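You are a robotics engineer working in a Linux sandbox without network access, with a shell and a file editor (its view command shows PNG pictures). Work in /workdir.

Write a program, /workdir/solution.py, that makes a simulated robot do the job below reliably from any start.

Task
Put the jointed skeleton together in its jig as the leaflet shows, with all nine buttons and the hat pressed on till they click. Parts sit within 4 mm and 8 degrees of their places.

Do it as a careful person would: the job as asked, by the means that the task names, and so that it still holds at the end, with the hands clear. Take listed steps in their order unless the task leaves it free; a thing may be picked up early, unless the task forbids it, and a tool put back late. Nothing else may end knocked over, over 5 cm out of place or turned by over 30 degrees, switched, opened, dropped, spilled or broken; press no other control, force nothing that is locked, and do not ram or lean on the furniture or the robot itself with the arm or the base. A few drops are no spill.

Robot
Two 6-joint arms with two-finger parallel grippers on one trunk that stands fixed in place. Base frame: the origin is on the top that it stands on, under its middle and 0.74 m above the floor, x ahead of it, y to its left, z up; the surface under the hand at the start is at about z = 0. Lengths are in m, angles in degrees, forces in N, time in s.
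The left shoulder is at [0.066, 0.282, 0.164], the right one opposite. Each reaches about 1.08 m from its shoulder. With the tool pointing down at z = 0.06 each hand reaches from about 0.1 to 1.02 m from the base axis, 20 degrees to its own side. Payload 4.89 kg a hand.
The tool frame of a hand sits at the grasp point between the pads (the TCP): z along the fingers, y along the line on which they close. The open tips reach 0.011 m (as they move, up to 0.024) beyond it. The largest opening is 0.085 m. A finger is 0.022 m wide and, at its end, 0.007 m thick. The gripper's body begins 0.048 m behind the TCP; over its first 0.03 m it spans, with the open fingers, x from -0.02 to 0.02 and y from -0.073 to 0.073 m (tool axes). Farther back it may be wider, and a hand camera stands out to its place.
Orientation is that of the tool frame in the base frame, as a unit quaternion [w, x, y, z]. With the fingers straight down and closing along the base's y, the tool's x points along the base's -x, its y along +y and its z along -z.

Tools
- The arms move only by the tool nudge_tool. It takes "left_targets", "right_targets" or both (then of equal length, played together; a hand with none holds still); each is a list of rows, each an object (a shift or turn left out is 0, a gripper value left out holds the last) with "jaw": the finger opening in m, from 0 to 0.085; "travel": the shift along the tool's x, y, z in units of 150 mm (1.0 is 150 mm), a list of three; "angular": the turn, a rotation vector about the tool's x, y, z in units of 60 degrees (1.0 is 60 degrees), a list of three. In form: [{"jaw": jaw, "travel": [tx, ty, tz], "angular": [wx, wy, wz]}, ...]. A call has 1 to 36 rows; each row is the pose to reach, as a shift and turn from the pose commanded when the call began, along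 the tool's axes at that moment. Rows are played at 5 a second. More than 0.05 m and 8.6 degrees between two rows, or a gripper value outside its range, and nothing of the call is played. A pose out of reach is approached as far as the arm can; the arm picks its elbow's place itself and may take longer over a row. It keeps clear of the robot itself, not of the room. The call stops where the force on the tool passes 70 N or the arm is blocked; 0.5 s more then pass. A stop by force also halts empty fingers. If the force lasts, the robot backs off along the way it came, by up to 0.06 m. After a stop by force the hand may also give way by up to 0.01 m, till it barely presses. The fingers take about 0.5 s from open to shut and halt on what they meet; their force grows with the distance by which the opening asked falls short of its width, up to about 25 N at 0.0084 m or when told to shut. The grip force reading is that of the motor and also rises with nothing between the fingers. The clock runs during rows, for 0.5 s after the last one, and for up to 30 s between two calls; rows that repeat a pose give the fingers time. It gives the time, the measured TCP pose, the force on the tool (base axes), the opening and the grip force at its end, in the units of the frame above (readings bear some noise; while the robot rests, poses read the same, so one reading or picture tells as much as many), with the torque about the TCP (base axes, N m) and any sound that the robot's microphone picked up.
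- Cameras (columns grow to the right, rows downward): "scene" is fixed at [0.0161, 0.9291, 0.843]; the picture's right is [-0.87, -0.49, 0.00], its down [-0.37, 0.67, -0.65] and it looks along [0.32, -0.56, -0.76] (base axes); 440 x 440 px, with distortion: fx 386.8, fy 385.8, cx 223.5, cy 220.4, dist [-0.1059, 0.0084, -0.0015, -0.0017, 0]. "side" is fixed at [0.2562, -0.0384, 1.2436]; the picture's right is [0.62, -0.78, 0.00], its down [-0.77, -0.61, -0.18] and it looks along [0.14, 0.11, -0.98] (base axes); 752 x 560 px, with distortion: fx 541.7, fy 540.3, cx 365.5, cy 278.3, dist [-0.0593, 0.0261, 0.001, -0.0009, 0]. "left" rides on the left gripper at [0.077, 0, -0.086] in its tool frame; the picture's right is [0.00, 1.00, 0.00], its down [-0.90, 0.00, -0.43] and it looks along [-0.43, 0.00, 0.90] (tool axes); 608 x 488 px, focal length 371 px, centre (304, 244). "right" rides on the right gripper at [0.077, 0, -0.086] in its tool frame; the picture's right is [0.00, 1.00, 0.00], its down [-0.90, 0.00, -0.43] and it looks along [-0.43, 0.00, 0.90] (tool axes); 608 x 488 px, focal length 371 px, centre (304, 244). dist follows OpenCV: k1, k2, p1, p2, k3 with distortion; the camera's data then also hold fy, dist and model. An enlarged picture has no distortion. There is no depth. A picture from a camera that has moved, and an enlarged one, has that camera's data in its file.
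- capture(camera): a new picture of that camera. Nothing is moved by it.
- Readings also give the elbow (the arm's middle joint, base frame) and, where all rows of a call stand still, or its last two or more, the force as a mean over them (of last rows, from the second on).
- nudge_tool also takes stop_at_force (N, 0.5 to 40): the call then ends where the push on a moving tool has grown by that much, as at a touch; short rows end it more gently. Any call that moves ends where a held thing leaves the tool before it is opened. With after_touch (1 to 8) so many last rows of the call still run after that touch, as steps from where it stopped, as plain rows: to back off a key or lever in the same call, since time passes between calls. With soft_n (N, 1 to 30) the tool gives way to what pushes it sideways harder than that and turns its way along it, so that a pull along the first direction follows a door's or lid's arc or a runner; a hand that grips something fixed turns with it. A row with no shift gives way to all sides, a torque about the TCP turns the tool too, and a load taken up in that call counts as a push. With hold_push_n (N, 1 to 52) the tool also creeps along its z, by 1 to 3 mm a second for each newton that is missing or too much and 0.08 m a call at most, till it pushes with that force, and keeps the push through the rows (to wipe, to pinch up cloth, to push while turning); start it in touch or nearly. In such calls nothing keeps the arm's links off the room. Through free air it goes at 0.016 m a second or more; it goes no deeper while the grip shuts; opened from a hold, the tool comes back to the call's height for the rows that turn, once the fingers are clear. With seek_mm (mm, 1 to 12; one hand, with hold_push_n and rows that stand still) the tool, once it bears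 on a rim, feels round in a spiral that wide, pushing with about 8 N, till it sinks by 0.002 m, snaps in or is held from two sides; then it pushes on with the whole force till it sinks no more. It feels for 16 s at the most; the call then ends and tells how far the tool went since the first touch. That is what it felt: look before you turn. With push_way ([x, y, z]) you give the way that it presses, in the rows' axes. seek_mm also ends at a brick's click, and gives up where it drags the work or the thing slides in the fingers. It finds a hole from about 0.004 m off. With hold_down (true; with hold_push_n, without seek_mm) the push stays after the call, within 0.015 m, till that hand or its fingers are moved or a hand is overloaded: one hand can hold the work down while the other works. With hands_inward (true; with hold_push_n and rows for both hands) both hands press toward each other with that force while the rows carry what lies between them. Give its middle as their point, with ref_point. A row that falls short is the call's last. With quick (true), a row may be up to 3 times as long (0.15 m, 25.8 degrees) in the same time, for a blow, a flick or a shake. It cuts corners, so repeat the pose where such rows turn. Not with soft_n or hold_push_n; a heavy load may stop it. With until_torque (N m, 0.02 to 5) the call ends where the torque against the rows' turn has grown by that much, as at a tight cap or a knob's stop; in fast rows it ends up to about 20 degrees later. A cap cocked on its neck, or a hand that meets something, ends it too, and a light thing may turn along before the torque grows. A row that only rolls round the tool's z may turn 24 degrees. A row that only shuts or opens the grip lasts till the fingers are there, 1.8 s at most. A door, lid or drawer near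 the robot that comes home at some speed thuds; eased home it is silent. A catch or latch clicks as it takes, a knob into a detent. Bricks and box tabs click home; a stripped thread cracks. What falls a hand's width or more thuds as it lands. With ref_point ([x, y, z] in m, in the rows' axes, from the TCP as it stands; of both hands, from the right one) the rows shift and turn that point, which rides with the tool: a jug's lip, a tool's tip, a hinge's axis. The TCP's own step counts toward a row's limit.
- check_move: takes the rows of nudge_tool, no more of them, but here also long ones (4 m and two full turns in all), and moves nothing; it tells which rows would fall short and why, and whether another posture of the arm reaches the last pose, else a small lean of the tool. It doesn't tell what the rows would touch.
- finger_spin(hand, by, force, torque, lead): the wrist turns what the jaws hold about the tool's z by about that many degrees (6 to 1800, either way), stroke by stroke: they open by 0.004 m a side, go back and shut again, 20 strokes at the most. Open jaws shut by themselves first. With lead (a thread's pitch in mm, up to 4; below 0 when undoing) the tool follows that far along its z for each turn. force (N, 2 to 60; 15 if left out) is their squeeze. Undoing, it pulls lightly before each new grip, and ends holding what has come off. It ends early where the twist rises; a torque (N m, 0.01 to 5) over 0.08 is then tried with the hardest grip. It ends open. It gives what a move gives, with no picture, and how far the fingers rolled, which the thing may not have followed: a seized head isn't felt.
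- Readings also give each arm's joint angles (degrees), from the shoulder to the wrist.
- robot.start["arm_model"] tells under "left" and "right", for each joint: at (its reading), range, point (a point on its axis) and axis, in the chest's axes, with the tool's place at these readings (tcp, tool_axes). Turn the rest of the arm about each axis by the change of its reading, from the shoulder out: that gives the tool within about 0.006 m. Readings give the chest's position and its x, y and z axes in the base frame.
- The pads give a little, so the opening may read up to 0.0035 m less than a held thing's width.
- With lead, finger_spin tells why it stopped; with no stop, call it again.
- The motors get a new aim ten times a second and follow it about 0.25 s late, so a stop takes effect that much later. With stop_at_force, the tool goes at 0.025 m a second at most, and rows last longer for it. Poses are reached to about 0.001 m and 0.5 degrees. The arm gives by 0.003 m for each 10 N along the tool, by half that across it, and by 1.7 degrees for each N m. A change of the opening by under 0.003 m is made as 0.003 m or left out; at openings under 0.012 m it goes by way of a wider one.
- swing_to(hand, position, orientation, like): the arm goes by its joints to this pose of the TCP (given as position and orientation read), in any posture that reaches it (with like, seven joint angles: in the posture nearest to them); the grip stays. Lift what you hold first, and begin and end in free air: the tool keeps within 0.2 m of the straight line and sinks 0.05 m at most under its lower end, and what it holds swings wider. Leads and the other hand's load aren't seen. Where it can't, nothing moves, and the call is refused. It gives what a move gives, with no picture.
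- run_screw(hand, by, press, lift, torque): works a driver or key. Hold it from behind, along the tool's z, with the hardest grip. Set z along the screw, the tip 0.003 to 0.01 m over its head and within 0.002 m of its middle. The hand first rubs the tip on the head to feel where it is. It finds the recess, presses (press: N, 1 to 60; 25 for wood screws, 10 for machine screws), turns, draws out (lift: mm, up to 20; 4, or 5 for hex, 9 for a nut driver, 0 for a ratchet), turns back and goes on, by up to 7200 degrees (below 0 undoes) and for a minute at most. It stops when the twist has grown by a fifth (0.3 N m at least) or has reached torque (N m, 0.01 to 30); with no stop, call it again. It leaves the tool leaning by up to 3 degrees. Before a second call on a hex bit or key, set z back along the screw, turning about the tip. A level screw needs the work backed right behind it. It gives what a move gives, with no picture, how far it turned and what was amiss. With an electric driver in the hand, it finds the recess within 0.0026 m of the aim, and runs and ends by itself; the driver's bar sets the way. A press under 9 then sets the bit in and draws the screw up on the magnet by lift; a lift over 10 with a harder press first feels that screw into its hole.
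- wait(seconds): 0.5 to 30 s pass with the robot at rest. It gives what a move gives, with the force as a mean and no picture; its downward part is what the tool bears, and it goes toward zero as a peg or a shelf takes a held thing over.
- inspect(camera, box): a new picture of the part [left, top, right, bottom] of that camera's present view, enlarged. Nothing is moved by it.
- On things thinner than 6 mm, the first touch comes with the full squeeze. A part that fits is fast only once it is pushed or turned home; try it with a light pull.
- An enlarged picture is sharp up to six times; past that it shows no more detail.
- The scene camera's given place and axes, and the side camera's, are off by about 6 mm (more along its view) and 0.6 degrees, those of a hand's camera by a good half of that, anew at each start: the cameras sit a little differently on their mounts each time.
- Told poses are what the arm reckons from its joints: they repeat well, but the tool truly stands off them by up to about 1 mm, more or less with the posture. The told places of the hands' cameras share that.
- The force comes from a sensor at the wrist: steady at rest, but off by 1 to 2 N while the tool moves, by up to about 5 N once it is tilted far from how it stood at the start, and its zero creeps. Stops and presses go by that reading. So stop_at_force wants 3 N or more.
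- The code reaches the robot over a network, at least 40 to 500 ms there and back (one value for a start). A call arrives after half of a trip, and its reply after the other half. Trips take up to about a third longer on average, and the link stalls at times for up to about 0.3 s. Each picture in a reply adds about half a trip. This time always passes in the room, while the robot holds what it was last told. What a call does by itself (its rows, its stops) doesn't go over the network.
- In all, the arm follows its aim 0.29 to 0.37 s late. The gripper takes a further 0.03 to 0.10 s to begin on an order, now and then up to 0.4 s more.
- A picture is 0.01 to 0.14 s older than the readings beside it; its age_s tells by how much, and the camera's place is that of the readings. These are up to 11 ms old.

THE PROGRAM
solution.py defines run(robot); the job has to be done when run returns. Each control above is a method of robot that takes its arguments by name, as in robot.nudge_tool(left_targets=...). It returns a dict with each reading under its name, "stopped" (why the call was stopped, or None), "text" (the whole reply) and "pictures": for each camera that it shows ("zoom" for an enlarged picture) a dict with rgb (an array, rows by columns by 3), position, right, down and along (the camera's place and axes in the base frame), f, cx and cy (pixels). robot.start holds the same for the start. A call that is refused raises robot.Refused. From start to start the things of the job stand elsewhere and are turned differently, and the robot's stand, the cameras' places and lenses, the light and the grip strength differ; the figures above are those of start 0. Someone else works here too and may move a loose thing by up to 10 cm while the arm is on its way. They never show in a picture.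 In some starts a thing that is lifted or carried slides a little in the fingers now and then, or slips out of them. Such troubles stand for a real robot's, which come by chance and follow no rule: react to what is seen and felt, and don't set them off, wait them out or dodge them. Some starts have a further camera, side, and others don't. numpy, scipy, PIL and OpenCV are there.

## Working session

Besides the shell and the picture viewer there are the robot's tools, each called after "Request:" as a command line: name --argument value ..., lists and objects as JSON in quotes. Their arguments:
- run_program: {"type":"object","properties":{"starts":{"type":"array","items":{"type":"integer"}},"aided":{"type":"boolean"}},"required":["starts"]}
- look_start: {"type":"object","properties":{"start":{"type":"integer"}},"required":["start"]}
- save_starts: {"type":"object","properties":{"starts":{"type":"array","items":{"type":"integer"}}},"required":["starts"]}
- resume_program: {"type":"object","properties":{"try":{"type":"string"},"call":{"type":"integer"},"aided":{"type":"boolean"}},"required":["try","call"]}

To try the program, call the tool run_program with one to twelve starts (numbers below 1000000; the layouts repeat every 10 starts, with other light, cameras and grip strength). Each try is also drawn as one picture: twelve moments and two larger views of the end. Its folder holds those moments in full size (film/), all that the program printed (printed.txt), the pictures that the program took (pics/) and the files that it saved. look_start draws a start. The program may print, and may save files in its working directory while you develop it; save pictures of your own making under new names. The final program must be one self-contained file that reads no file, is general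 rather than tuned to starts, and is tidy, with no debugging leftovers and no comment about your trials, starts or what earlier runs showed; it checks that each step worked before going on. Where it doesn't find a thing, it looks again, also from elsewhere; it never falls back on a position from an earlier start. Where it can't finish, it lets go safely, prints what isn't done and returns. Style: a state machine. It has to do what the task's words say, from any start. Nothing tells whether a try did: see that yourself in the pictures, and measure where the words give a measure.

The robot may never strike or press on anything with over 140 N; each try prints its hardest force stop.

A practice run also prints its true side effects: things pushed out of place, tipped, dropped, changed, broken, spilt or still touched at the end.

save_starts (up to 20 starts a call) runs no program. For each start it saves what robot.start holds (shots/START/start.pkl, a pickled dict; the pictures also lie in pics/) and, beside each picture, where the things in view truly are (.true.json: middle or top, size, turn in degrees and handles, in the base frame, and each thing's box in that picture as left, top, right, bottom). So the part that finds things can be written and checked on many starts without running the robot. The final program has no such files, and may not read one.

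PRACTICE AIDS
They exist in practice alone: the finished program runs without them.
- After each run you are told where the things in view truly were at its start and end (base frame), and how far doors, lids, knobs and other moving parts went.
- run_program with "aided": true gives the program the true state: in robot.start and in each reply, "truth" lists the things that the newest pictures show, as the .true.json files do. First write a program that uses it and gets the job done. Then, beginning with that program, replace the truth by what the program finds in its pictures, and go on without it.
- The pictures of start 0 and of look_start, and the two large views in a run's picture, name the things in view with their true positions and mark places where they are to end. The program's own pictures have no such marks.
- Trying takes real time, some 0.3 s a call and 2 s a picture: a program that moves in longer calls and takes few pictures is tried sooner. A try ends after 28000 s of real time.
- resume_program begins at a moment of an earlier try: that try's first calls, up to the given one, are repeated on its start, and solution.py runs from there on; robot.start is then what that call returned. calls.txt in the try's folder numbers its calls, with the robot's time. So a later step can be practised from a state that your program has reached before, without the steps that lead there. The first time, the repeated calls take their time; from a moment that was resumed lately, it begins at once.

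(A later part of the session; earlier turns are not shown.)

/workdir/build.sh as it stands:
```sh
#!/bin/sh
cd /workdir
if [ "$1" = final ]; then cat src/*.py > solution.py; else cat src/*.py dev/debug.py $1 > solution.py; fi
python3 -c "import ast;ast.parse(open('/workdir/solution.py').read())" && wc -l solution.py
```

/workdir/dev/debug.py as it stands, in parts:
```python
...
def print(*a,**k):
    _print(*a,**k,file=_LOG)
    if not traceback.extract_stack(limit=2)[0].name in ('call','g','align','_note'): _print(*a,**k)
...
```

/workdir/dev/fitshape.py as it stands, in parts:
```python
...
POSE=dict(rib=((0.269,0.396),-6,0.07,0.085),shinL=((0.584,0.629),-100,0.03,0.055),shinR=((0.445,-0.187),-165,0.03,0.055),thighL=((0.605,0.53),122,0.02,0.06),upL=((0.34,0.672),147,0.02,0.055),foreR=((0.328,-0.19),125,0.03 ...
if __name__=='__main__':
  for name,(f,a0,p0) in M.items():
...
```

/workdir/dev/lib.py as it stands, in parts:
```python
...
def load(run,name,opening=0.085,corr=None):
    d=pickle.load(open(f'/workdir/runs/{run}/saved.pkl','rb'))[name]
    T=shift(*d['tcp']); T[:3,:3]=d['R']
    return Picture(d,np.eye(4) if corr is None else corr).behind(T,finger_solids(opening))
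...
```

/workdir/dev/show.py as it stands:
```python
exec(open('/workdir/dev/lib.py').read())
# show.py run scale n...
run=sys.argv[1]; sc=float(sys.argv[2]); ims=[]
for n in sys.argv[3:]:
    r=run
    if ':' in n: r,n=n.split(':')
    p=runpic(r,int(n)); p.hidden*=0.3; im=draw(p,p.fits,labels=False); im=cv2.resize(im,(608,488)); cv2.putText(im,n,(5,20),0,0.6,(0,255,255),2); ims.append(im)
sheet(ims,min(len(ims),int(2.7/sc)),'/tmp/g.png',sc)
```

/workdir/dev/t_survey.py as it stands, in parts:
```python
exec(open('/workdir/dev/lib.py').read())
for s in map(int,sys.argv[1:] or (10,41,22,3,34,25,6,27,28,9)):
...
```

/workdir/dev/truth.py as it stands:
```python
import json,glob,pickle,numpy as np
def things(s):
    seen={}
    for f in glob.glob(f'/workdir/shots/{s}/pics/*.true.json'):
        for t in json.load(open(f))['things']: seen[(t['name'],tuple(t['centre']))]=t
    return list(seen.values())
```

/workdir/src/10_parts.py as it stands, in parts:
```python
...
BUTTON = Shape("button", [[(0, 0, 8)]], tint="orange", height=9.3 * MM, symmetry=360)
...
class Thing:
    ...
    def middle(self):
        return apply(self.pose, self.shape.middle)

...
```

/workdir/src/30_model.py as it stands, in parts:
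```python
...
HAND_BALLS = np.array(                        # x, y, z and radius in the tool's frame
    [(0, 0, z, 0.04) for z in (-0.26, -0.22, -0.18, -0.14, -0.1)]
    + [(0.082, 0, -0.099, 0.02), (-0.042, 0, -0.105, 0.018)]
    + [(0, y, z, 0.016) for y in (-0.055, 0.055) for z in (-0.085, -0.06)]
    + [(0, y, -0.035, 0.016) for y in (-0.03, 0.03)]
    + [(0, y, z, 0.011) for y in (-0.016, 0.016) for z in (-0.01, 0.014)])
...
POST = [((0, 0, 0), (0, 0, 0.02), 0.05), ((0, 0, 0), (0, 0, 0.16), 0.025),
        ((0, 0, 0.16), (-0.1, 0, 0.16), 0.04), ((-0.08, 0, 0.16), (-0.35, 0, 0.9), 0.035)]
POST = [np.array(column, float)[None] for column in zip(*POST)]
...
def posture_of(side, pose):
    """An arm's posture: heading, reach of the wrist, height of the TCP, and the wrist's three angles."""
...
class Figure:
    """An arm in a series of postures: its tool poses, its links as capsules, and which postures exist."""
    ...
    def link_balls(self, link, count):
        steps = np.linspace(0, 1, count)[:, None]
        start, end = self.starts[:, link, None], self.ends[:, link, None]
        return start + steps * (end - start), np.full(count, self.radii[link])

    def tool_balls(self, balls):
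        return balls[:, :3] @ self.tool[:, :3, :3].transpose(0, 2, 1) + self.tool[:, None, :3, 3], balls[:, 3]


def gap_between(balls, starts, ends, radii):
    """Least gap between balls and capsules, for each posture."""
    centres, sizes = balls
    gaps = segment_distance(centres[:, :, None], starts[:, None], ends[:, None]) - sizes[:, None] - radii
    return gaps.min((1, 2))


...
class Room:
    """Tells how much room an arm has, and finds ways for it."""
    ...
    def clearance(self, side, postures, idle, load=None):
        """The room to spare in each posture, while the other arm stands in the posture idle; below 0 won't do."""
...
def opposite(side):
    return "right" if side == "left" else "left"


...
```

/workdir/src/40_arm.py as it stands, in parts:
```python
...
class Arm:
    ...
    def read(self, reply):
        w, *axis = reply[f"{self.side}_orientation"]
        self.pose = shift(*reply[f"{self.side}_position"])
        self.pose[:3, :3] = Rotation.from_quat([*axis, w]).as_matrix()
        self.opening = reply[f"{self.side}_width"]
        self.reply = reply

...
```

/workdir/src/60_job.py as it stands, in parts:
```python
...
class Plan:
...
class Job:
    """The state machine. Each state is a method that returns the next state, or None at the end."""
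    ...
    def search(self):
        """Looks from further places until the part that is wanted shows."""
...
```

Request:
resume_program --try "014_start0" --call 259

```text
start 0: the program ran to its end; ended at 797 s after 626 calls; force stops 0; side effects: none; picture: runs/017_start0/film.png
truly, at the start (base frame, m): rib cage middle [0.269, 0.396, 0.011], turned -6.0 degrees; forearm bone middle [0.138, 0.618, 0.011], turned 120.0 degrees; shin bone middle [0.584, 0.629, 0.011], turned -100.0 degrees; forearm bone middle [0.328, -0.19, 0.011], turned 125.0 degrees; shin bone middle [0.445, -0.187, 0.011], turned -165.0 degrees; skull middle [0.105, -0.23, 0.007], turned -104.0 degrees; upper arm bone middle [0.34, 0.672, 0.004], turned 147.0 degrees; thigh bone middle [0.605, 0.53, 0.004], turned 122.0 degrees; upper arm bone middle [0.666, -0.343, 0.004], turned 1.0 degrees; thigh bone middle [0.639, -0.139, 0.004], turned -11.0 degrees; orange button middle [0.39, 0.371, 0.006], turned 164.0 degrees; orange button middle [0.427, 0.415, 0.006], turned 71.0 degrees; orange button middle [0.592, 0.46, 0.006], turned 11.0 degrees; orange button middle [0.449, 0.513, 0.006], turned -9.0 degrees; orange button middle [0.472, -0.414, 0.006], turned -11.0 degrees; orange button middle [0.272, -0.347, 0.006], turned -72.0 degrees
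truly, at the end (base frame, m): rib cage middle [0.345, 0.128, 0.02], turned 0.0 degrees; forearm bone middle [0.449, 0.093, 0.02], turned 14.0 degrees; shin bone middle [0.287, -0.047, 0.02], turned 6.0 degrees; forearm bone middle [0.245, 0.091, 0.02], turned -8.0 degrees; shin bone middle [0.404, -0.047, 0.02], turned -6.0 degrees; skull middle [0.346, 0.227, 0.024], turned -1.0 degrees; upper arm bone middle [0.275, 0.149, 0.021], turned 133.0 degrees; thigh bone middle [0.385, 0.027, 0.021], turned 17.0 degrees; upper arm bone middle [0.416, 0.149, 0.021], turned 48.0 degrees; thigh bone middle [0.305, 0.028, 0.021], turned -16.0 degrees; orange button middle [0.39, 0.371, 0.006], turned 164.0 degrees; orange button middle [0.427, 0.415, 0.006], turned 71.0 degrees; orange button middle [0.592, 0.46, 0.006], turned 11.0 degrees; orange button middle [0.449, 0.513, 0.006], turned -9.0 degrees; orange button middle [0.472, -0.414, 0.006], turned -11.0 degrees; orange button middle [0.272, -0.347, 0.006], turned -72.0 degrees
END clock 702.0 calls 265 pics 0 277s
```

```bash
cd /workdir && python3 - <<'EOF'
exec(open('/workdir/dev/lib.py').read())
import re
from collections import Counter
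D=pickle.load(open('runs/017_start0/checks.pkl','rb'))
c=Counter(re.sub(r'[\d.]+','N',d[3])[:170] for d in D)
for k,v in c.most_common(14): print(v,k)
print([d[3] for d in D if 'every' not in d[3]][:3])
EOF
```

```text
184 every row is in reach
81 right hand would fall short: row N (row N: the arm would meet the robot's body; short by N m and N degrees; no clear posture reaches the last pose from here; it does with
59 right hand would fall short: row N, N (row N: the arm would meet the robot's body; short by N m and N degrees; no clear posture reaches the last pose from here; it does w
26 right hand would fall short: row N, N, N, N (row N: the arm would meet the robot's body; short by N m and N degrees; no clear posture reaches the last pose from here)
21 right hand would fall short: row N, N, N (row N: the arm would meet the robot's body; short by N m and N degrees; no clear posture reaches the last pose from here)
21 right hand would fall short: row N, N, N, N, N, N (row N: the arm would meet the robot's body; short by N m and N degrees; no clear posture reaches the last pose from her
20 right hand would fall short: row N, N (row N: the arm would meet the robot's body; short by N m and N degrees; no clear posture reaches the last pose from here)
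16 right hand would fall short: row N, N, N (row N: the arm would meet the robot's body; short by N m and N degrees; no clear posture reaches the last pose from here; it doe
16 right hand would fall short: row N, N, N, N, N (row N: the arm would meet the robot's body; short by N m and N degrees; no clear posture reaches the last pose from here; 
15 right hand would fall short: row N, N, N, N (row N: the arm would meet the robot's body; short by N m and N degrees; no clear posture reaches the last pose from here; it 
13 left hand would fall short: row N, N, N, N, N (row N: the arm would meet the other arm; short by N m and N degrees; no clear posture reaches the last pose from here; it d
12 left hand would fall short: row N, N, N, N, N, N (row N: the arm would meet the other arm; short by N m and N degrees; no clear posture reaches the last pose from here; i
11 left hand would fall short: row N, N, N, N (row N: the arm would meet the other arm; short by N m and N degrees; no clear posture reaches the last pose from here; it does
11 left hand would fall short: row N, N, N, N, N, N, N, N, N, N, N, N (row N: the arm would meet the other arm; short by N m and N degrees; no clear posture reaches the last
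["right hand would fall short: row 14, 15 (row 14: the arm would meet the robot's body; short by 0.009 m and 0.0 degrees; no clear posture reaches the last pose from here)", "right hand would fall short: row 11, 12, 13 (row 11: the arm would meet the robot's body; short by 0.012 m and 0.0 degrees; no clear posture reaches the last pose from here)", "right hand would fall short: row 10, 11, 12, 13, 14, 15 (row 10: the arm would meet the robot's body; short by 0.012 m and 0.0 degrees; no clear posture reaches the last pose from here; it does with the tool turned by [-7.0, 11.0, 7.0] degrees about the base axes)"]
```

```bash
cd /workdir && cat > /tmp/ck.py <<'EOF'
exec(open('/workdir/dev/lib.py').read())
import re
np.set_printoptions(suppress=True,precision=1,linewidth=200)
D=pickle.load(open('/workdir/runs/017_start0/checks.pkl','rb'))
rows=[]
for side,way,idle,text in D:
    m=re.search(r'fall short: row ([\d, ]+) \(',text); bad=[int(v) for v in m.group(1).split(',')] if m else []
    first=bad[0] if bad else 99
    for i,p in enumerate(way,1):
        if i<=first: rows.append((side,p,idle,i==first))
def feats(side,P,idle):
    po=posture_of(side,P); a=Figure(side,po); o=Figure(opposite(side),idle); F={}
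    H=HAND_BALLS
    groups={'body':a.tool_balls(H[:5]),'cam':a.tool_balls(H[5:6]),'back':a.tool_balls(H[6:7]),'knuck':a.tool_balls(H[7:11]),'link':a.tool_balls(H[11:13]),'tips':a.tool_balls(H[13:]),'w1':a.link_balls(6,3),'w2':a.link_balls(7,2),'fore':a.link_balls(5,7),'elb':a.link_balls(4,3),'up':a.link_balls(3,6)}
    for g,b in groups.items():
        if g not in('fore','elb','up'):
            for j in range(4): F[f'{g}-own{j}']=gap_between(b,a.starts[:,j:j+1],a.ends[:,j:j+1],a.radii[j:j+1])
        if g in ('cam','back','knuck','body'): F[f'{g}-own5']=gap_between(b,a.starts[:,5:6],a.ends[:,5:6],a.radii[5:6])
        for j in range(6): F[f'{g}-oth{j}']=gap_between(b,o.starts[:,j:j+1],o.ends[:,j:j+1],o.radii[j:j+1])
        F[f'{g}-post']=gap_between(b,*POST)
    return F
if __name__=='__main__':
  for side in ('right','left'):
    R=[r for r in rows if r[0]==side]; P=np.array([r[1] for r in R]); bad=np.array([r[3] for r in R]); F=feats(side,P,R[0][2])
    print(side,len(R),bad.sum())
    names=list(F); X=np.array([F[n] for n in names]).T*1e3
    lo=X[~bad].min(0)
    covered=np.zeros(len(bad),bool)
    for n,l in zip(names,lo):
        k=((X[:,names.index(n)]<l)&bad)
        if l<45: print(f'  {n:12s} min ok {l:5.1f}  explains {k.sum()}')
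        covered|=k
    print('unexplained',(bad&~covered).sum())
    c=Room().clearance(side,posture_of(side,P),R[0][2])*1e3
    for t in range(-16,14,4): m=(c>=t)&(c<t+4); print('   c',t,m.sum(),bad[m].sum())
    for i in np.nonzero(bad&(c>0))[0][:25]: o=np.argsort(X[i]-lo)[:3]; print('    ',c[i].round(1),[(names[j],X[i,j].round(0),lo[j].round(0)) for j in o].__str__().replace('np.float64',''))
EOF
python3 /tmp/ck.py
```

```text
right 5448 295
  body-own2    min ok  35.1  explains 6
  body-post    min ok   3.8  explains 0
  cam-own1     min ok  26.9  explains 4
  cam-own2     min ok   7.7  explains 1
  cam-own3     min ok  27.5  explains 20
  cam-own5     min ok  29.6  explains 1
  back-own2    min ok  23.6  explains 1
  back-own3    min ok  41.8  explains 9
  back-post    min ok  37.5  explains 0
  knuck-own0   min ok  27.2  explains 3
  knuck-own1   min ok  29.1  explains 2
  knuck-own2   min ok   8.6  explains 5
  knuck-own3   min ok  29.4  explains 18
  knuck-post   min ok  33.2  explains 0
  link-own0    min ok  28.0  explains 2
  link-own1    min ok  36.3  explains 2
  link-own2    min ok  28.6  explains 17
  link-own3    min ok  39.6  explains 16
  tips-own0    min ok  13.8  explains 3
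  tips-own1    min ok  27.3  explains 2
  tips-own2    min ok  32.5  explains 8
  w1-own1      min ok  35.2  explains 107
  w1-own3      min ok  44.2  explains 52
  w2-own2      min ok  26.4  explains 3
  w2-own3      min ok  24.4  explains 19
  w2-post      min ok   4.1  explains 0
  fore-post    min ok  36.2  explains 0
  elb-post     min ok   7.0  explains 0
  up-post      min ok  17.7  explains 0
unexplained 107
   c -16 7 1
   c -12 29 19
   c -8 44 28
   c -4 81 37
   c 0 126 34
   c 4 184 65
   c 8 252 71
   c 12 188 18
     0.4 [('tips-own0', (18.0), (14.0)), ('tips-own1', (33.0), (27.0)), ('body-own5', (70.0), (57.0))]
     2.1 [('tips-own0', (20.0), (14.0)), ('tips-own1', (36.0), (27.0)), ('cam-own2', (27.0), (8.0))]
     8.5 [('knuck-own3', (37.0), (29.0)), ('back-own1', (66.0), (56.0)), ('body-own2', (47.0), (35.0))]
     10.5 [('w1-own1', (35.0), (35.0)), ('w2-own1', (80.0), (78.0)), ('w1-own3', (46.0), (44.0))]
     4.6 [('tips-own0', (23.0), (14.0)), ('tips-own1', (37.0), (27.0)), ('body-own5', (68.0), (57.0))]
     0.2 [('back-own1', (54.0), (56.0)), ('body-own0', (63.0), (63.0)), ('link-own0', (31.0), (28.0))]
     4.3 [('w1-own1', (31.0), (35.0)), ('w2-own1', (76.0), (78.0)), ('w1-own2', (43.0), (46.0))]
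     8.4 [('w1-own1', (30.0), (35.0)), ('w1-own2', (45.0), (46.0)), ('w1-own3', (44.0), (44.0))]
     9.2 [('w1-own1', (34.0), (35.0)), ('w2-own1', (79.0), (78.0)), ('w1-own3', (46.0), (44.0))]
     8.4 [('w1-own1', (31.0), (35.0)), ('w2-own1', (78.0), (78.0)), ('w1-own2', (45.0), (46.0))]
     4.6 [('w1-own1', (32.0), (35.0)), ('w2-own1', (76.0), (78.0)), ('w1-own2', (44.0), (46.0))]
     6.9 [('w1-own2', (45.0), (46.0)), ('w1-own3', (44.0), (44.0)), ('w1-own1', (35.0), (35.0))]
     11.1 [('w1-own1', (33.0), (35.0)), ('w2-own1', (80.0), (78.0)), ('w1-own3', (46.0), (44.0))]
     38.2 [('body-own5', (85.0), (57.0)), ('knuck-oth5', (497.0), (463.0)), ('link-oth5', (549.0), (513.0))]
     12.9 [('w1-own1', (32.0), (35.0)), ('w2-own1', (81.0), (78.0)), ('w1-own3', (47.0), (44.0))]
     5.4 [('tips-own0', (23.0), (14.0)), ('body-own5', (68.0), (57.0)), ('back-own5', (67.0), (56.0))]
     7.9 [('w1-own1', (31.0), (35.0)), ('w2-own1', (77.0), (78.0)), ('w1-own3', (45.0), (44.0))]
     10.3 [('w1-own1', (34.0), (35.0)), ('w2-own1', (79.0), (78.0)), ('w1-own3', (47.0), (44.0))]
     3.0 [('knuck-own0', (21.0), (27.0)), ('link-own0', (22.0), (28.0)), ('link-own1', (35.0), (36.0))]
     8.6 [('tips-own3', (37.0), (46.0)), ('tips-own2', (27.0), (32.0)), ('link-own3', (39.0), (40.0))]
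     40.6 [('body-own5', (82.0), (57.0)), ('back-own5', (120.0), (56.0)), ('knuck-own5', (135.0), (59.0))]
     15.8 [('w1-own1', (34.0), (35.0)), ('w1-own3', (48.0), (44.0)), ('w1-own2', (50.0), (46.0))]
     5.9 [('w1-own1', (33.0), (35.0)), ('body-own0', (63.0), (63.0)), ('w1-own3', (46.0), (44.0))]
     46.9 [('body-own5', (85.0), (57.0)), ('back-own3', (76.0), (42.0)), ('body-own3', (86.0), (49.0))]
     11.9 [('w1-own1', (30.0), (35.0)), ('w1-own2', (46.0), (46.0)), ('w1-own3', (44.0), (44.0))]
left 2092 141
  body-oth2    min ok  23.8  explains 2
  body-oth3    min ok  12.0  explains 0
  body-oth4    min ok  42.9  explains 19
  cam-own5     min ok  29.6  explains 0
  cam-oth1     min ok  24.4  explains 2
  cam-oth2     min ok  11.2  explains 1
  cam-oth3     min ok  12.3  explains 3
  cam-post     min ok  38.5  explains 1
  back-oth2    min ok  13.0  explains 2
  back-oth3    min ok  21.9  explains 5
  knuck-oth0   min ok  12.5  explains 4
  knuck-oth1   min ok  12.5  explains 0
  knuck-oth2   min ok  11.4  explains 5
  knuck-oth3   min ok  26.6  explains 7
  link-oth0    min ok  24.2  explains 1
  link-oth1    min ok  34.0  explains 1
  link-oth2    min ok  14.5  explains 0
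  link-oth3    min ok  39.4  explains 9
  tips-oth0    min ok  18.5  explains 4
  tips-oth1    min ok  36.7  explains 4
  tips-oth2    min ok  15.1  explains 2
  tips-oth3    min ok  30.5  explains 3
  w1-oth3      min ok  27.1  explains 0
  w1-post      min ok   6.4  explains 0
  w2-oth3      min ok  15.6  explains 0
  w2-post      min ok   0.2  explains 0
  fore-oth3    min ok  42.6  explains 0
  elb-post     min ok  44.2  explains 1
unexplained 80
   c -16 8 1
   c -12 17 9
   c -8 48 12
   c -4 74 14
   c 0 77 13
   c 4 77 10
   c 8 84 7
   c 12 108 11
     22.8 [('body-oth4', (41.0), (43.0)), ('w2-oth4', (51.0), (52.0)), ('w1-oth4', (108.0), (98.0))]
     21.4 [('body-oth4', (39.0), (43.0)), ('w2-oth4', (50.0), (52.0)), ('back-oth4', (166.0), (141.0))]
     17.6 [('body-oth4', (56.0), (43.0)), ('w2-oth4', (70.0), (52.0)), ('body-oth3', (36.0), (12.0))]
     4.3 [('knuck-oth3', (22.0), (27.0)), ('link-oth3', (48.0), (39.0)), ('knuck-oth2', (23.0), (11.0))]
     9.9 [('cam-oth3', (28.0), (12.0)), ('body-own3', (270.0), (253.0)), ('body-own5', (75.0), (57.0))]
     14.9 [('body-oth4', (33.0), (43.0)), ('w2-oth4', (45.0), (52.0)), ('w1-oth4', (113.0), (98.0))]
     1.0 [('body-oth2', (22.0), (24.0)), ('link-oth3', (41.0), (39.0)), ('link-oth2', (19.0), (15.0))]
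     26.9 [('w2-oth4', (54.0), (52.0)), ('body-oth4', (45.0), (43.0)), ('knuck-oth5', (240.0), (226.0))]
     59.6 [('link-post', (81.0), (67.0)), ('tips-post', (92.0), (74.0)), ('knuck-post', (78.0), (57.0))]
     0.4 [('knuck-oth3', (29.0), (27.0)), ('link-oth3', (43.0), (39.0)), ('knuck-oth2', (18.0), (11.0))]
     25.9 [('body-oth4', (44.0), (43.0)), ('w2-oth4', (54.0), (52.0)), ('w1-oth4', (112.0), (98.0))]
     16.8 [('body-own5', (84.0), (57.0)), ('w2-post', (35.0), (0.0)), ('fore-post', (96.0), (60.0))]
     24.4 [('cam-post', (42.0), (39.0)), ('body-own5', (84.0), (57.0)), ('body-post', (99.0), (66.0))]
     0.1 [('tips-oth0', (18.0), (19.0)), ('tips-oth1', (38.0), (37.0)), ('up-oth5', (307.0), (299.0))]
     20.8 [('body-own5', (80.0), (57.0)), ('back-oth3', (48.0), (22.0)), ('w2-post', (39.0), (0.0))]
     31.2 [('body-oth4', (49.0), (43.0)), ('w2-oth4', (59.0), (52.0)), ('w1-oth4', (113.0), (98.0))]
     1.1 [('back-oth1', (55.0), (59.0)), ('tips-oth1', (34.0), (37.0)), ('tips-oth0', (19.0), (19.0))]
     45.1 [('back-oth5', (222.0), (215.0)), ('tips-oth5', (328.0), (313.0)), ('link-oth5', (300.0), (280.0))]
     2.2 [('link-oth3', (36.0), (39.0)), ('back-oth3', (20.0), (22.0)), ('knuck-oth3', (31.0), (27.0))]
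     13.9 [('back-oth1', (83.0), (59.0)), ('tips-oth1', (61.0), (37.0)), ('fore-post', (86.0), (60.0))]
     25.3 [('body-own5', (57.0), (57.0)), ('knuck-own5', (65.0), (59.0)), ('tips-oth1', (52.0), (37.0))]
     35.0 [('w2-oth4', (63.0), (52.0)), ('body-oth4', (53.0), (43.0)), ('w1-oth4', (115.0), (98.0))]
     27.5 [('body-oth4', (53.0), (43.0)), ('w2-oth4', (66.0), (52.0)), ('w1-oth4', (124.0), (98.0))]
     24.2 [('body-oth4', (42.0), (43.0)), ('w2-oth4', (53.0), (52.0)), ('body-own5', (83.0), (57.0))]
     13.6 [('link-oth3', (50.0), (39.0)), ('body-oth2', (37.0), (24.0)), ('back-oth3', (37.0), (22.0))]
```

```bash
cd /workdir && cat > /tmp/ck2.py <<'EOF'
src=open('/tmp/ck.py').read().split("if __name__")[0].replace("if g not in('fore','elb','up'):","if g not in ('elb','up'):").replace("a.link_balls(5,7)","a.link_balls(5,30)").replace("a.link_balls(6,3)","a.link_balls(6,9)").replace("a.link_balls(7,2)","a.link_balls(7,7)").replace("for j in range(4): F","for j in range(4 if g!='fore' else 3): F")
exec(src)
for side in ('right','left'):
    R=[r for r in rows if r[0]==side]; P=np.array([r[1] for r in R]); bad=np.array([r[3] for r in R]); F=feats(side,P,R[0][2])
    a=Figure(side,posture_of(side,P)); u=a.ends[:,3]-a.starts[:,3]; f=a.ends[:,5]-a.starts[:,5]
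    F['bend']=(180-np.degrees(np.arccos((u*f).sum(1)/0.425/0.392)))/1e3
    names=list(F); X=np.array([F[n] for n in names]).T*1e3
    left=np.ones(len(bad),bool)
    for it in range(14):
        best=None
        for j,n in enumerate(names):
            o=np.argsort(X[left,j]); b=bad[left][o]; gain=np.cumsum(np.where(b,1,-1.0)); k=gain.argmax()
            if best is None or gain[k]>best[0]: best=(gain[k],j,X[left,j][o][k],b[:k+1].sum(),(~b[:k+1]).sum())
        if best[0]<2: break
        print(side,names[best[1]],'<=',round(best[2],1),'bad',best[3],'ok',best[4]); left&=X[:,best[1]]>best[2]
    print('left bad',(bad&left).sum())
EOF
python3 /tmp/ck2.py
```

```text
right fore-own1 <= 36.7 bad 108 ok 0
right cam-own3 <= 30.5 bad 33 ok 6
right knuck-own3 <= 33.0 bad 31 ok 5
right tips-own0 <= 23.6 bad 40 ok 25
right w1-own2 <= 49.2 bad 13 ok 4
right back-own3 <= 41.6 bad 8 ok 0
right link-own3 <= 39.4 bad 5 ok 0
right cam-own1 <= 29.0 bad 6 ok 2
left bad 51
left body-oth4 <= 45.8 bad 29 ok 2
left link-oth3 <= 43.0 bad 23 ok 4
left tips-oth0 <= 22.2 bad 8 ok 1
left knuck-oth0 <= 11.8 bad 4 ok 0
left cam-post <= 44.7 bad 4 ok 1
left cam-oth1 <= 22.6 bad 2 ok 0
left back-oth2 <= 11.6 bad 2 ok 0
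left back-oth3 <= 22.5 bad 2 ok 0
left knuck-oth3 <= 22.3 bad 2 ok 0
left knuck-oth5 <= 223.4 bad 2 ok 0
left bad 63
```

```bash
cd /workdir && cat > /tmp/ck3.py <<'EOF'
src=open('/tmp/ck.py').read().split("if __name__")[0].replace("if g not in('fore','elb','up'):","if g not in ('elb','up'):").replace("a.link_balls(5,7)","a.link_balls(5,14)").replace("for j in range(4): F","for j in range(4 if g!='fore' else 2): F")
exec(src)
from scipy.optimize import minimize
Xs=[];B=[]
for side in ('right','left'):
    R=[r for r in rows if r[0]==side]; P=np.array([r[1] for r in R]); B+= [r[3] for r in R]; F=feats(side,P,R[0][2])
    names=[n for n in F if 'own5' not in n and 'post' not in n]; Xs.append(np.array([F[n] for n in names]).T*1e3)
X=np.concatenate(Xs); bad=np.array(B); keep=X.min(1)<70; print('far bad',bad[~keep].sum()); X=X[keep]; bad=bad[keep]
G=sorted({n.split('-')[0] for n in names}); gi=np.array([G.index(n.split('-')[0]) for n in names]); li=np.array([int(n[-1]) for n in names])
def c(v): return (X-v[gi]-v[len(G)+li]-25).min(1)
def loss(v): z=c(v)/2.0; return np.minimum(np.logaddexp(0,np.where(bad,z,-z)),5).sum()+0.005*(v**2).sum()
r=minimize(loss,np.zeros(len(G)+6),method='Powell'); v=r.x
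print(dict(zip(G,v.round(0))),v[len(G):]); cc=c(v)
for t in range(-20,30,4): m=(cc>=t)&(cc<t+4); print('   c',t,m.sum(),bad[m].sum())
import collections
print(collections.Counter(names[j] for j in (X-v[gi]-v[len(G)+li])[bad&(cc>4)].argmin(1)))
print(collections.Counter(names[j] for j in (X-v[gi]-v[len(G)+li])[~bad&(cc<-4)].argmin(1)))
EOF
python3 /tmp/ck3.py
```

```text
far bad 20
{'back': np.float64(1.0), 'body': np.float64(7.0), 'cam': np.float64(-10.0), 'elb': np.float64(-0.0), 'fore': np.float64(-0.0), 'knuck': np.float64(-10.0), 'link': np.float64(3.0), 'tips': np.float64(-0.0), 'up': np.float64(-0.0), 'w1': np.float64(9.0), 'w2': np.float64(2.0)} [-2.4  1.5 -1.  -1.3 17.5 -0. ]
   c -20 5 4
   c -16 10 8
   c -12 31 26
   c -8 113 95
   c -4 194 135
   c 0 244 67
   c 4 292 35
   c 8 265 10
   c 12 296 5
   c 16 257 3
   c 20 228 5
   c 24 208 2
   c 28 194 2
Counter({'knuck-own2': 13, 'tips-own0': 13, 'cam-oth3': 9, 'link-own2': 8, 'body-oth4': 8, 'body-oth3': 6, 'back-oth3': 6, 'back-own2': 3, 'cam-own2': 2, 'tips-oth0': 2, 'link-oth2': 2, 'w1-oth3': 2, 'body-own2': 1, 'w1-own1': 1, 'knuck-oth2': 1, 'link-oth0': 1, 'knuck-oth3': 1})
Counter({'tips-own0': 5, 'back-oth2': 5, 'cam-own2': 3, 'body-oth3': 3, 'knuck-own2': 2, 'link-oth2': 2, 'w1-oth3': 2, 'body-oth4': 2, 'tips-oth2': 1, 'body-oth2': 1})
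```

```bash
cd /workdir && python3 dev/mkresume.py 013_start0 253; cat >> /tmp/resume.py <<'EOF'
def _EXTRA(job):
    job.plan=Plan(None,job.arms['left'],None,None,None,None); 
    job.loose=[t for t in job.loose if t.shape is not BUTTON or t.middle[1]>0]
    return job.choose
VERBOSE=True
Job.search=lambda self: self.finish
EOF
./build.sh /tmp/resume.py
```

```text
1237 solution.py
```

Request:
resume_program --try "013_start0" --call 253

```text
start 0: the program ran to its end; ended at 673 s after 81 calls; force stops 0; side effects: none; picture: runs/018_start0/film.png
truly, at the start (base frame, m): rib cage middle [0.269, 0.396, 0.011], turned -6.0 degrees; forearm bone middle [0.138, 0.618, 0.011], turned 120.0 degrees; shin bone middle [0.584, 0.629, 0.011], turned -100.0 degrees; forearm bone middle [0.328, -0.19, 0.011], turned 125.0 degrees; shin bone middle [0.445, -0.187, 0.011], turned -165.0 degrees; skull middle [0.105, -0.23, 0.007], turned -104.0 degrees; upper arm bone middle [0.34, 0.672, 0.004], turned 147.0 degrees; thigh bone middle [0.605, 0.53, 0.004], turned 122.0 degrees; upper arm bone middle [0.666, -0.343, 0.004], turned 1.0 degrees; thigh bone middle [0.639, -0.139, 0.004], turned -11.0 degrees; orange button middle [0.39, 0.371, 0.006], turned 164.0 degrees; orange button middle [0.427, 0.415, 0.006], turned 71.0 degrees; orange button middle [0.592, 0.46, 0.006], turned 11.0 degrees; orange button middle [0.449, 0.513, 0.006], turned -9.0 degrees; orange button middle [0.472, -0.414, 0.006], turned -11.0 degrees; orange button middle [0.272, -0.347, 0.006], turned -72.0 degrees
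truly, at the end (base frame, m): rib cage middle [0.345, 0.128, 0.02], turned 0.0 degrees; forearm bone middle [0.449, 0.092, 0.02], turned 14.0 degrees; shin bone middle [0.287, -0.047, 0.02], turned 6.0 degrees; forearm bone middle [0.245, 0.091, 0.02], turned -8.0 degrees; shin bone middle [0.404, -0.047, 0.02], turned -6.0 degrees; skull middle [0.346, 0.226, 0.024], turned 0.0 degrees; upper arm bone middle [0.275, 0.149, 0.021], turned 132.0 degrees; thigh bone middle [0.386, 0.027, 0.021], turned 17.0 degrees; upper arm bone middle [0.416, 0.149, 0.021], turned 48.0 degrees; thigh bone middle [0.306, 0.028, 0.021], turned -17.0 degrees; orange button middle [0.345, 0.194, 0.031], turned 139.0 degrees; orange button middle [0.299, 0.172, 0.031], turned 43.0 degrees; orange button middle [0.251, 0.127, 0.031], turned -50.0 degrees; orange button middle [0.391, 0.172, 0.031], turned -67.0 degrees; orange button middle [0.472, -0.414, 0.006], turned -11.0 degrees; orange button middle [0.272, -0.347, 0.006], turned -72.0 degrees
right elbow button: the arm fell short
END clock 673.2 calls 334 pics 12 151s
```

```bash
cd /workdir && cut -c1-260 runs/018_start0/log.txt | grep -v "clock: " | sed -n '1,42p'; grep -A1 hold_push runs/018_start0/log.txt | cut -c1-1000 | head -5; tail -8 runs/018_start0/log.txt | cut -c1-200
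```

```text
[0s #255 1s] neck button: left at (389.2,371.7,-0.0 y-0.0 t0.0) direct=True lean=0 idle=60.0 cost=0.3
    #256 nudge_tool r n=8 {} -> p=[ 342.9 -637.2  322.4] F=[-0.2, -0.9, 0.2] w=0.0208  
    #257 nudge_tool l n=11 {} -> p=[388.7 370.6  98. ] F=[0.6, -0.7, -0.5] w=0.0232  
    pic#258 approach/button: d=[-0.18 -0.19  0.01] rot=[ 0. -0. -0.] match=1.00 share=1.00
    #259 nudge_tool l n=4 {} -> p=[388.3 370.4  40.4] F=[0.0, -0.2, 0.2] w=0.0228  
    #260 nudge_tool l n=2 {} -> p=[389.  371.4  39.2] F=[0.6, -0.6, -0.3] w=0.0232  
    #261 nudge_tool l n=5 {'stop_at_force': 7} -> p=[388.8 371.5  26.4] F=[0.4, 0.1, 0.2] w=0.0232  
    #262 nudge_tool l n=2 {} -> p=[388.8 371.5  26.5] F=[0.3, 0.0, -0.1] w=0.0161  
    #263 nudge_tool l n=5 {} -> p=[388.4 371.2  76.7] F=[1.0, -0.2, -0.9] w=0.0161  
    #264 nudge_tool l n=6 {} -> p=[341.5 193.6  78.6] F=[0.8, -0.1, -0.2] w=0.0161  
    pic#265 carry/button: d=[-0.39  0.36 -0.1 ] rot=[0. 0. 0.] match=0.96 share=0.48
    pic#265 carry/assembly: d=[ 0.4  -0.28  0.12] rot=[ 0.08  0.04 -0.41] match=0.94 share=0.34
    #266 nudge_tool l n=2 {} -> p=[343.3 193.1  62. ] F=[0.3, 0.0, -0.2] w=0.0161  
    #267 nudge_tool l n=2 {} -> p=[344.3 193.5  61.2] F=[0.1, -0.3, 0.1] w=0.0161  
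    #268 nudge_tool l n=2 {} -> p=[344.8 193.9  61. ] F=[0.0, -0.1, -0.1] w=0.0161  
    #269 nudge_tool l n=5 {'stop_at_force': 10} -> p=[345.4 193.8  52.9] F=[-0.6, 0.1, 8.6] w=0.0161  
    #270 nudge_tool l n=12 {'hold_push_n': 30} -> p=[345.7 193.3  49.5] F=[-3.1, 0.9, 26.9] w=0.0156 {'heard': 'snap'} 
    #271 nudge_tool l n=2 {} -> p=[345.7 193.2  49.5] F=[0.2, -0.1, -0.2] w=0.0223  
    #272 nudge_tool l n=4 {} -> p=[345.  193.5 108.7] F=[1.0, -0.2, -0.2] w=0.0228  
    pic#273 check/assembly: d=[0.58 0.14 0.39] rot=[ 0.07  0.04 -0.42] match=0.93 share=0.42
    pic#273 check/button: d=[-0.77  0.03  3.  ] rot=[-0.51 -0.9  -0.  ] match=0.96 share=1.00
[563.8s #273 32s] left shoulder button: left at (426.2,415.2,-0.0 y-0.0 t0.0) direct=True lean=0 idle=60.0 cost=0.4
    #274 nudge_tool l n=8 {} -> p=[425.1 415.5  85.3] F=[0.0, -0.1, -0.4] w=0.0223  
    pic#275 approach/button: d=[-0.29  0.3  -0.01] rot=[-0.  0. -0.] match=1.00 share=1.00
    #276 nudge_tool l n=4 {} -> p=[424.4 416.2  27.6] F=[0.1, -0.3, -0.4] w=0.0223  
    #277 nudge_tool l n=2 {} -> p=[425.9 415.   37.7] F=[0.5, -0.1, -0.6] w=0.0223  
    #278 nudge_tool l n=2 {} -> p=[425.2 415.8  38.6] F=[0.7, -0.4, -0.7] w=0.0223  
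    #279 nudge_tool l n=2 {} -> p=[426.7 415.6  39.1] F=[0.0, 0.0, -0.6] w=0.0223  
    #280 nudge_tool l n=5 {'stop_at_force': 7} -> p=[427.3 415.6  26.6] F=[0.4, -0.3, -0.2] w=0.0223  
    #281 nudge_tool l n=2 {} -> p=[427.2 415.6  26.5] F=[0.8, -0.3, -0.6] w=0.0161  
    #282 nudge_tool l n=5 {} -> p=[426.6 415.3  76.9] F=[0.5, -0.3, -0.1] w=0.0161  
    #283 nudge_tool l n=9 {} -> p=[297.3 172.3  66.7] F=[0.4, -0.6, -0.3] w=0.0161  
    pic#284 carry/button: d=[-0.35  0.17 -0.09] rot=[ 0.  0. -0.] match=0.74 share=0.46
    pic#284 carry/assembly: d=[ 0.36 -0.26 -0.03] rot=[ 0.13  0.07 -0.37] match=0.91 share=0.24
    #285 nudge_tool l n=2 {} -> p=[299.1 171.9  51.8] F=[-0.7, 0.9, 5.6] w=0.0161 {'heard': 'snap'} 
    #286 nudge_tool l n=2 {} -> p=[299.3 171.   57.5] F=[0.6, -0.1, -0.8] w=0.0161  
    #287 nudge_tool l n=2 {} -> p=[300.3 171.5  60.3] F=[0.3, -0.3, -1.4] w=0.0161  
    #288 nudge_tool l n=2 {} -> p=[299.3 170.9  61. ] F=[0.0, -0.1, -1.5] w=0.0161  
    #289 nudge_tool l n=5 {'stop_at_force': 10} -> p=[299.2 170.9  51.8] F=[-1.3, 0.7, 5.8] w=0.0161  
    #290 nudge_tool l n=12 {'hold_push_n': 30} -> p=[299.9 170.8  48.9] F=[-5.8, 0.9, 29.5] w=0.0156  
    #291 nudge_tool l n=2 {} -> p=[300.  170.8  48.8] F=[0.4, -0.3, -0.2] w=0.0228  
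    #292 nudge_tool l n=4 {} -> p=[299.  171.8 109.4] F=[0.2, -0.2, -0.6] w=0.0228  
    #270 nudge_tool l n=12 {'hold_push_n': 30} -> p=[345.7 193.3  49.5] F=[-3.1, 0.9, 26.9] w=0.0156 {'heard': 'snap'} 
        clock: 559.6 | left_position: [0.3457, 0.1933, 0.0495] | left_orientation: [0.002, 0.136, 0.991, 0.001] | left_contact_force: [-3.1, 0.9, 26.9] | left_mean force: [-3.54, 0.92, 26.27] | left_moment: [0.11, 0.16, 0.02] | left_width: 0.0156 | left_finger_force: 24.7 | left_joint angles: [17.0, -2.2, 0.0, 141.6, 139.6, 90.1, 1.4] | left_elbow: [0.0419, 0.418, 0.5888] | right_position: [0.3426, -0.6375, 0.3224] | right_orientation: [0.0, 0.5, 0.866, -0.002] | right_contact_force: [-0.2, -0.9, 0.2] | right_mean force: [-0.16, -0.82, 0.22] | right_moment: [0.11, -0.05, 0.03] | right_width: 0.0208 | right_finger_force: 0.0 | right_joint angles: [-59.5, -22.3, 0.0, 111.3, 89.1, 90.2, 0.6] | right_elbow: [-0.016, -0.2769, 0.557] | left joints allow a turn about the tool's z of: [170.0, -170.0] | chest position: [0.0002, 0.0001, 0.1642] | chest axes: [[1.0, 0.0, 0.0003], [0.0, 1.0, 0.0002], [-0.0003, -0.0002, 1.0]] | heard: snap
--
    #290 nudge_tool l n=12 {'hold_push_n': 30} -> p=[299.9 170.8  48.9] F=[-5.8, 0.9, 29.5] w=0.0156  
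        clock: 593.2 | left_position: [0.2999, 0.1708, 0.0489] | left_orientation: [-0.001, 0.131, 0.991, 0.003] | left_contact_force: [-5.8, 0.9, 29.5] | left_mean force: [-5.05, 1.44, 26.44] | left_moment: [-0.02, 0.24, -0.03] | left_width: 0.0156 | left_finger_force: 24.2 | left_joint angles: [23.5, -5.0, 0.0, 144.0, 138.8, 90.2, 8.4] | left_elbow: [0.0239, 0.4279, 0.5869] | right_position: [0.3426, -0.6375, 0.3224] | right_orientation: [0.0, 0.5, 0.866, -0.002] | right_contact_force: [-0.3, -0.5, 0.1] | right_mean force: [-0.14, -0.66, 0.1] | right_moment: [0.06, -0.07, 0.03] | right_width: 0.0208 | right_finger_force: 0.0 | right_joint angles: [-59.5, -22.3, 0.0, 111.3, 89.1, 90.2, 0.6] | right_elbow: [-0.016, -0.2769, 0.557] | left joints allow a turn about the tool's z of: [180.0, -160.0] | chest position: [0.0002, 0.0001, 0.1642] | chest axes: [[1.0, 0.0, 0.0003], [0.0, 1.0, 0.0002], [-0.0003, -0.0002, 1.0]]
        clock: 664.3 | left_position: [0.2501, 0.1264, 0.0487] | left_orientation: [0.004, 0.003, 1.0, 0.004] | left_contact_force: [-6.1, 2.2, 31.6] | left_mean force: [-4.8, 2.05, 26.74] | left_mome
    #331 nudge_tool l n=2 {} -> p=[249.9 126.5  49.2] F=[0.2, -0.6, 0.3] w=0.0232  
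    #332 nudge_tool l n=4 {} -> p=[249.7 127.  108. ] F=[0.9, -0.3, -0.4] w=0.0232  
    pic#333 check/assembly: d=[ 0.71 -0.76 -0.09] rot=[ 0.04  0.05 -0.38] match=0.89 share=0.35
    pic#333 check/button: d=[-0.21 -0.33  1.82] rot=[-0.59 -0.94 -0.  ] match=0.88 share=1.00
    #334 nudge_tool l n=17 {} -> p=[342.3 641.4 305.3] F=[0.4, -0.6, -0.2] w=0.0232  
right elbow button: the arm fell short
END clock 673.2 calls 334 pics 12 151s
```

```bash
cd /workdir && grep -E "stop_at_force': 10|hold_push_n|snap|check/button|carry/button" runs/018_start0/log.txt | grep -v "clock: " | cut -c1-200; grep -h -o "stopped in row.*" runs/012_start0/log.txt | head -1
```

```text
    pic#265 carry/button: d=[-0.39  0.36 -0.1 ] rot=[0. 0. 0.] match=0.96 share=0.48
    #269 nudge_tool l n=5 {'stop_at_force': 10} -> p=[345.4 193.8  52.9] F=[-0.6, 0.1, 8.6] w=0.0161  
    #270 nudge_tool l n=12 {'hold_push_n': 30} -> p=[345.7 193.3  49.5] F=[-3.1, 0.9, 26.9] w=0.0156 {'heard': 'snap'} 
    pic#273 check/button: d=[-0.77  0.03  3.  ] rot=[-0.51 -0.9  -0.  ] match=0.96 share=1.00
    pic#284 carry/button: d=[-0.35  0.17 -0.09] rot=[ 0.  0. -0.] match=0.74 share=0.46
    #285 nudge_tool l n=2 {} -> p=[299.1 171.9  51.8] F=[-0.7, 0.9, 5.6] w=0.0161 {'heard': 'snap'} 
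    #289 nudge_tool l n=5 {'stop_at_force': 10} -> p=[299.2 170.9  51.8] F=[-1.3, 0.7, 5.8] w=0.0161  
    #290 nudge_tool l n=12 {'hold_push_n': 30} -> p=[299.9 170.8  48.9] F=[-5.8, 0.9, 29.5] w=0.0156  
    pic#293 check/button: d=[ 1.13 -0.69 -2.47] rot=[0.37 0.92 0.  ] match=0.92 share=1.00
    pic#304 carry/button: d=[-0.48  1.13 -0.09] rot=[ 0.  0. -0.] match=0.83 share=0.48
    #305 nudge_tool l n=2 {} -> p=[390.4 172.3  52. ] F=[-0.5, 0.7, 3.7] w=0.0161 {'heard': 'snap'} 
    #309 nudge_tool l n=5 {'stop_at_force': 10} -> p=[391.7 171.2  52.4] F=[-0.1, 2.0, 5.0] w=0.0161  
    #310 nudge_tool l n=12 {'hold_push_n': 30} -> p=[392.  170.6  49.2] F=[-3.8, 1.4, 28.8] w=0.0156  
    pic#313 check/button: d=[ 1.1  -0.62 -2.07] rot=[ 0.59  0.35 -0.  ] match=0.86 share=1.00
    pic#324 carry/button: d=[-0.56  0.46 -0.09] rot=[-0.  0.  0.] match=0.75 share=0.48
    #325 nudge_tool l n=2 {} -> p=[249.7 126.8  51.7] F=[-1.0, 1.0, 6.0] w=0.0161 {'heard': 'snap'} 
    #329 nudge_tool l n=5 {'stop_at_force': 10} -> p=[249.6 126.5  51.5] F=[-0.3, 0.2, 5.9] w=0.0161  
    #330 nudge_tool l n=12 {'hold_push_n': 30} -> p=[250.1 126.4  48.7] F=[-6.1, 2.2, 31.6] w=0.0161  
    pic#333 check/button: d=[-0.21 -0.33  1.82] rot=[-0.59 -0.94 -0.  ] match=0.88 share=1.00
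stopped in row 6 (left hand)': "the force on the tool changed by as much as was asked; the commanded pose now lies on the row's line, as far along as the tool got"} stopped in row 6 (left hand): the force on the tool changed by as much as was asked; the commanded pose now lies on the row's line
```

```bash
cd /workdir && python3 dev/show.py 018_start0 0.9 273 284 333
```

```text
(no output)
```

View /tmp/g.png

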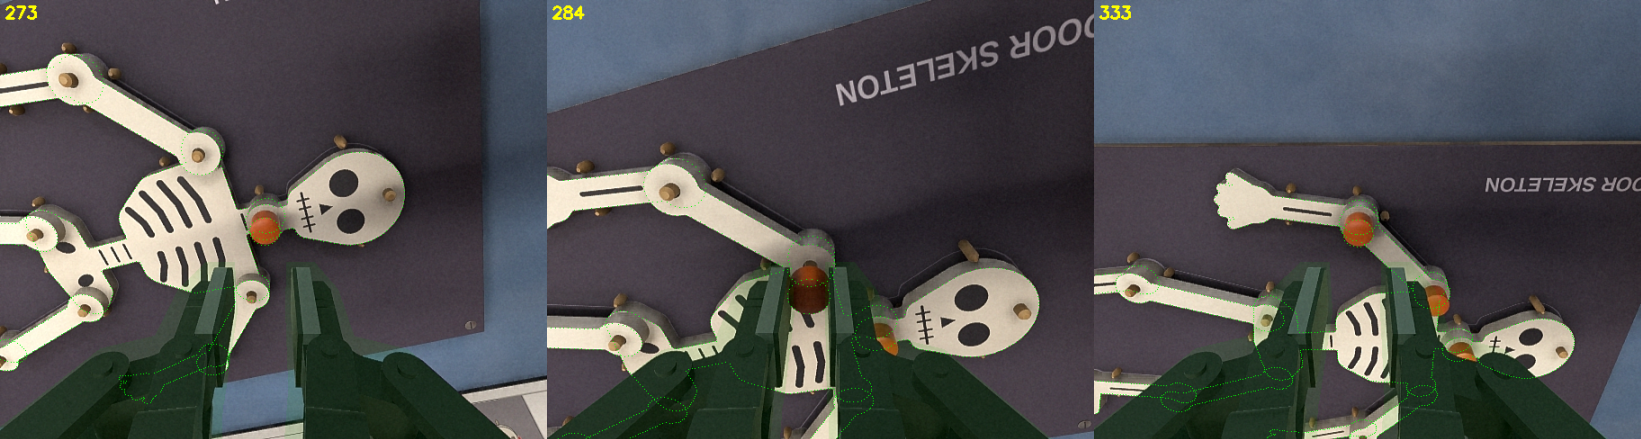

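```bash
cd /workdir && for d in runs/009_*; do echo $d $(stat -c %y $d/solution.py | cut -c12-19) $(stat -c %y $d/saved.pkl | cut -c12-19) $(stat -c %y $d/film.png | cut -c12-19) $(tail -1 $d/calls.txt); done; grep -n "WALL\|wall" dev/*.py | head
```

```text
runs/009_start10 00:37:54 00:39:26 00:00:00 41 110.9 s nudge_tool
runs/009_start22 00:35:02 00:37:57 00:00:00 41 126.5 s nudge_tool
runs/009_start25 00:35:04 00:37:54 00:00:00 41 118.0 s nudge_tool
runs/009_start27 00:36:32 00:39:05 00:00:00 41 122.7 s nudge_tool
runs/009_start28 00:36:39 00:39:10 00:00:00 41 122.3 s nudge_tool
runs/009_start3 00:36:35 00:39:01 00:00:00 41 109.5 s nudge_tool
runs/009_start34 00:36:15 00:38:52 00:00:00 41 111.1 s nudge_tool
runs/009_start41 00:35:03 00:37:50 00:00:00 41 110.6 s nudge_tool
runs/009_start6 00:37:56 00:39:33 00:00:00 41 125.4 s nudge_tool
runs/009_start9 00:35:04 00:37:55 00:00:00 40 113.5 s nudge_tool
```

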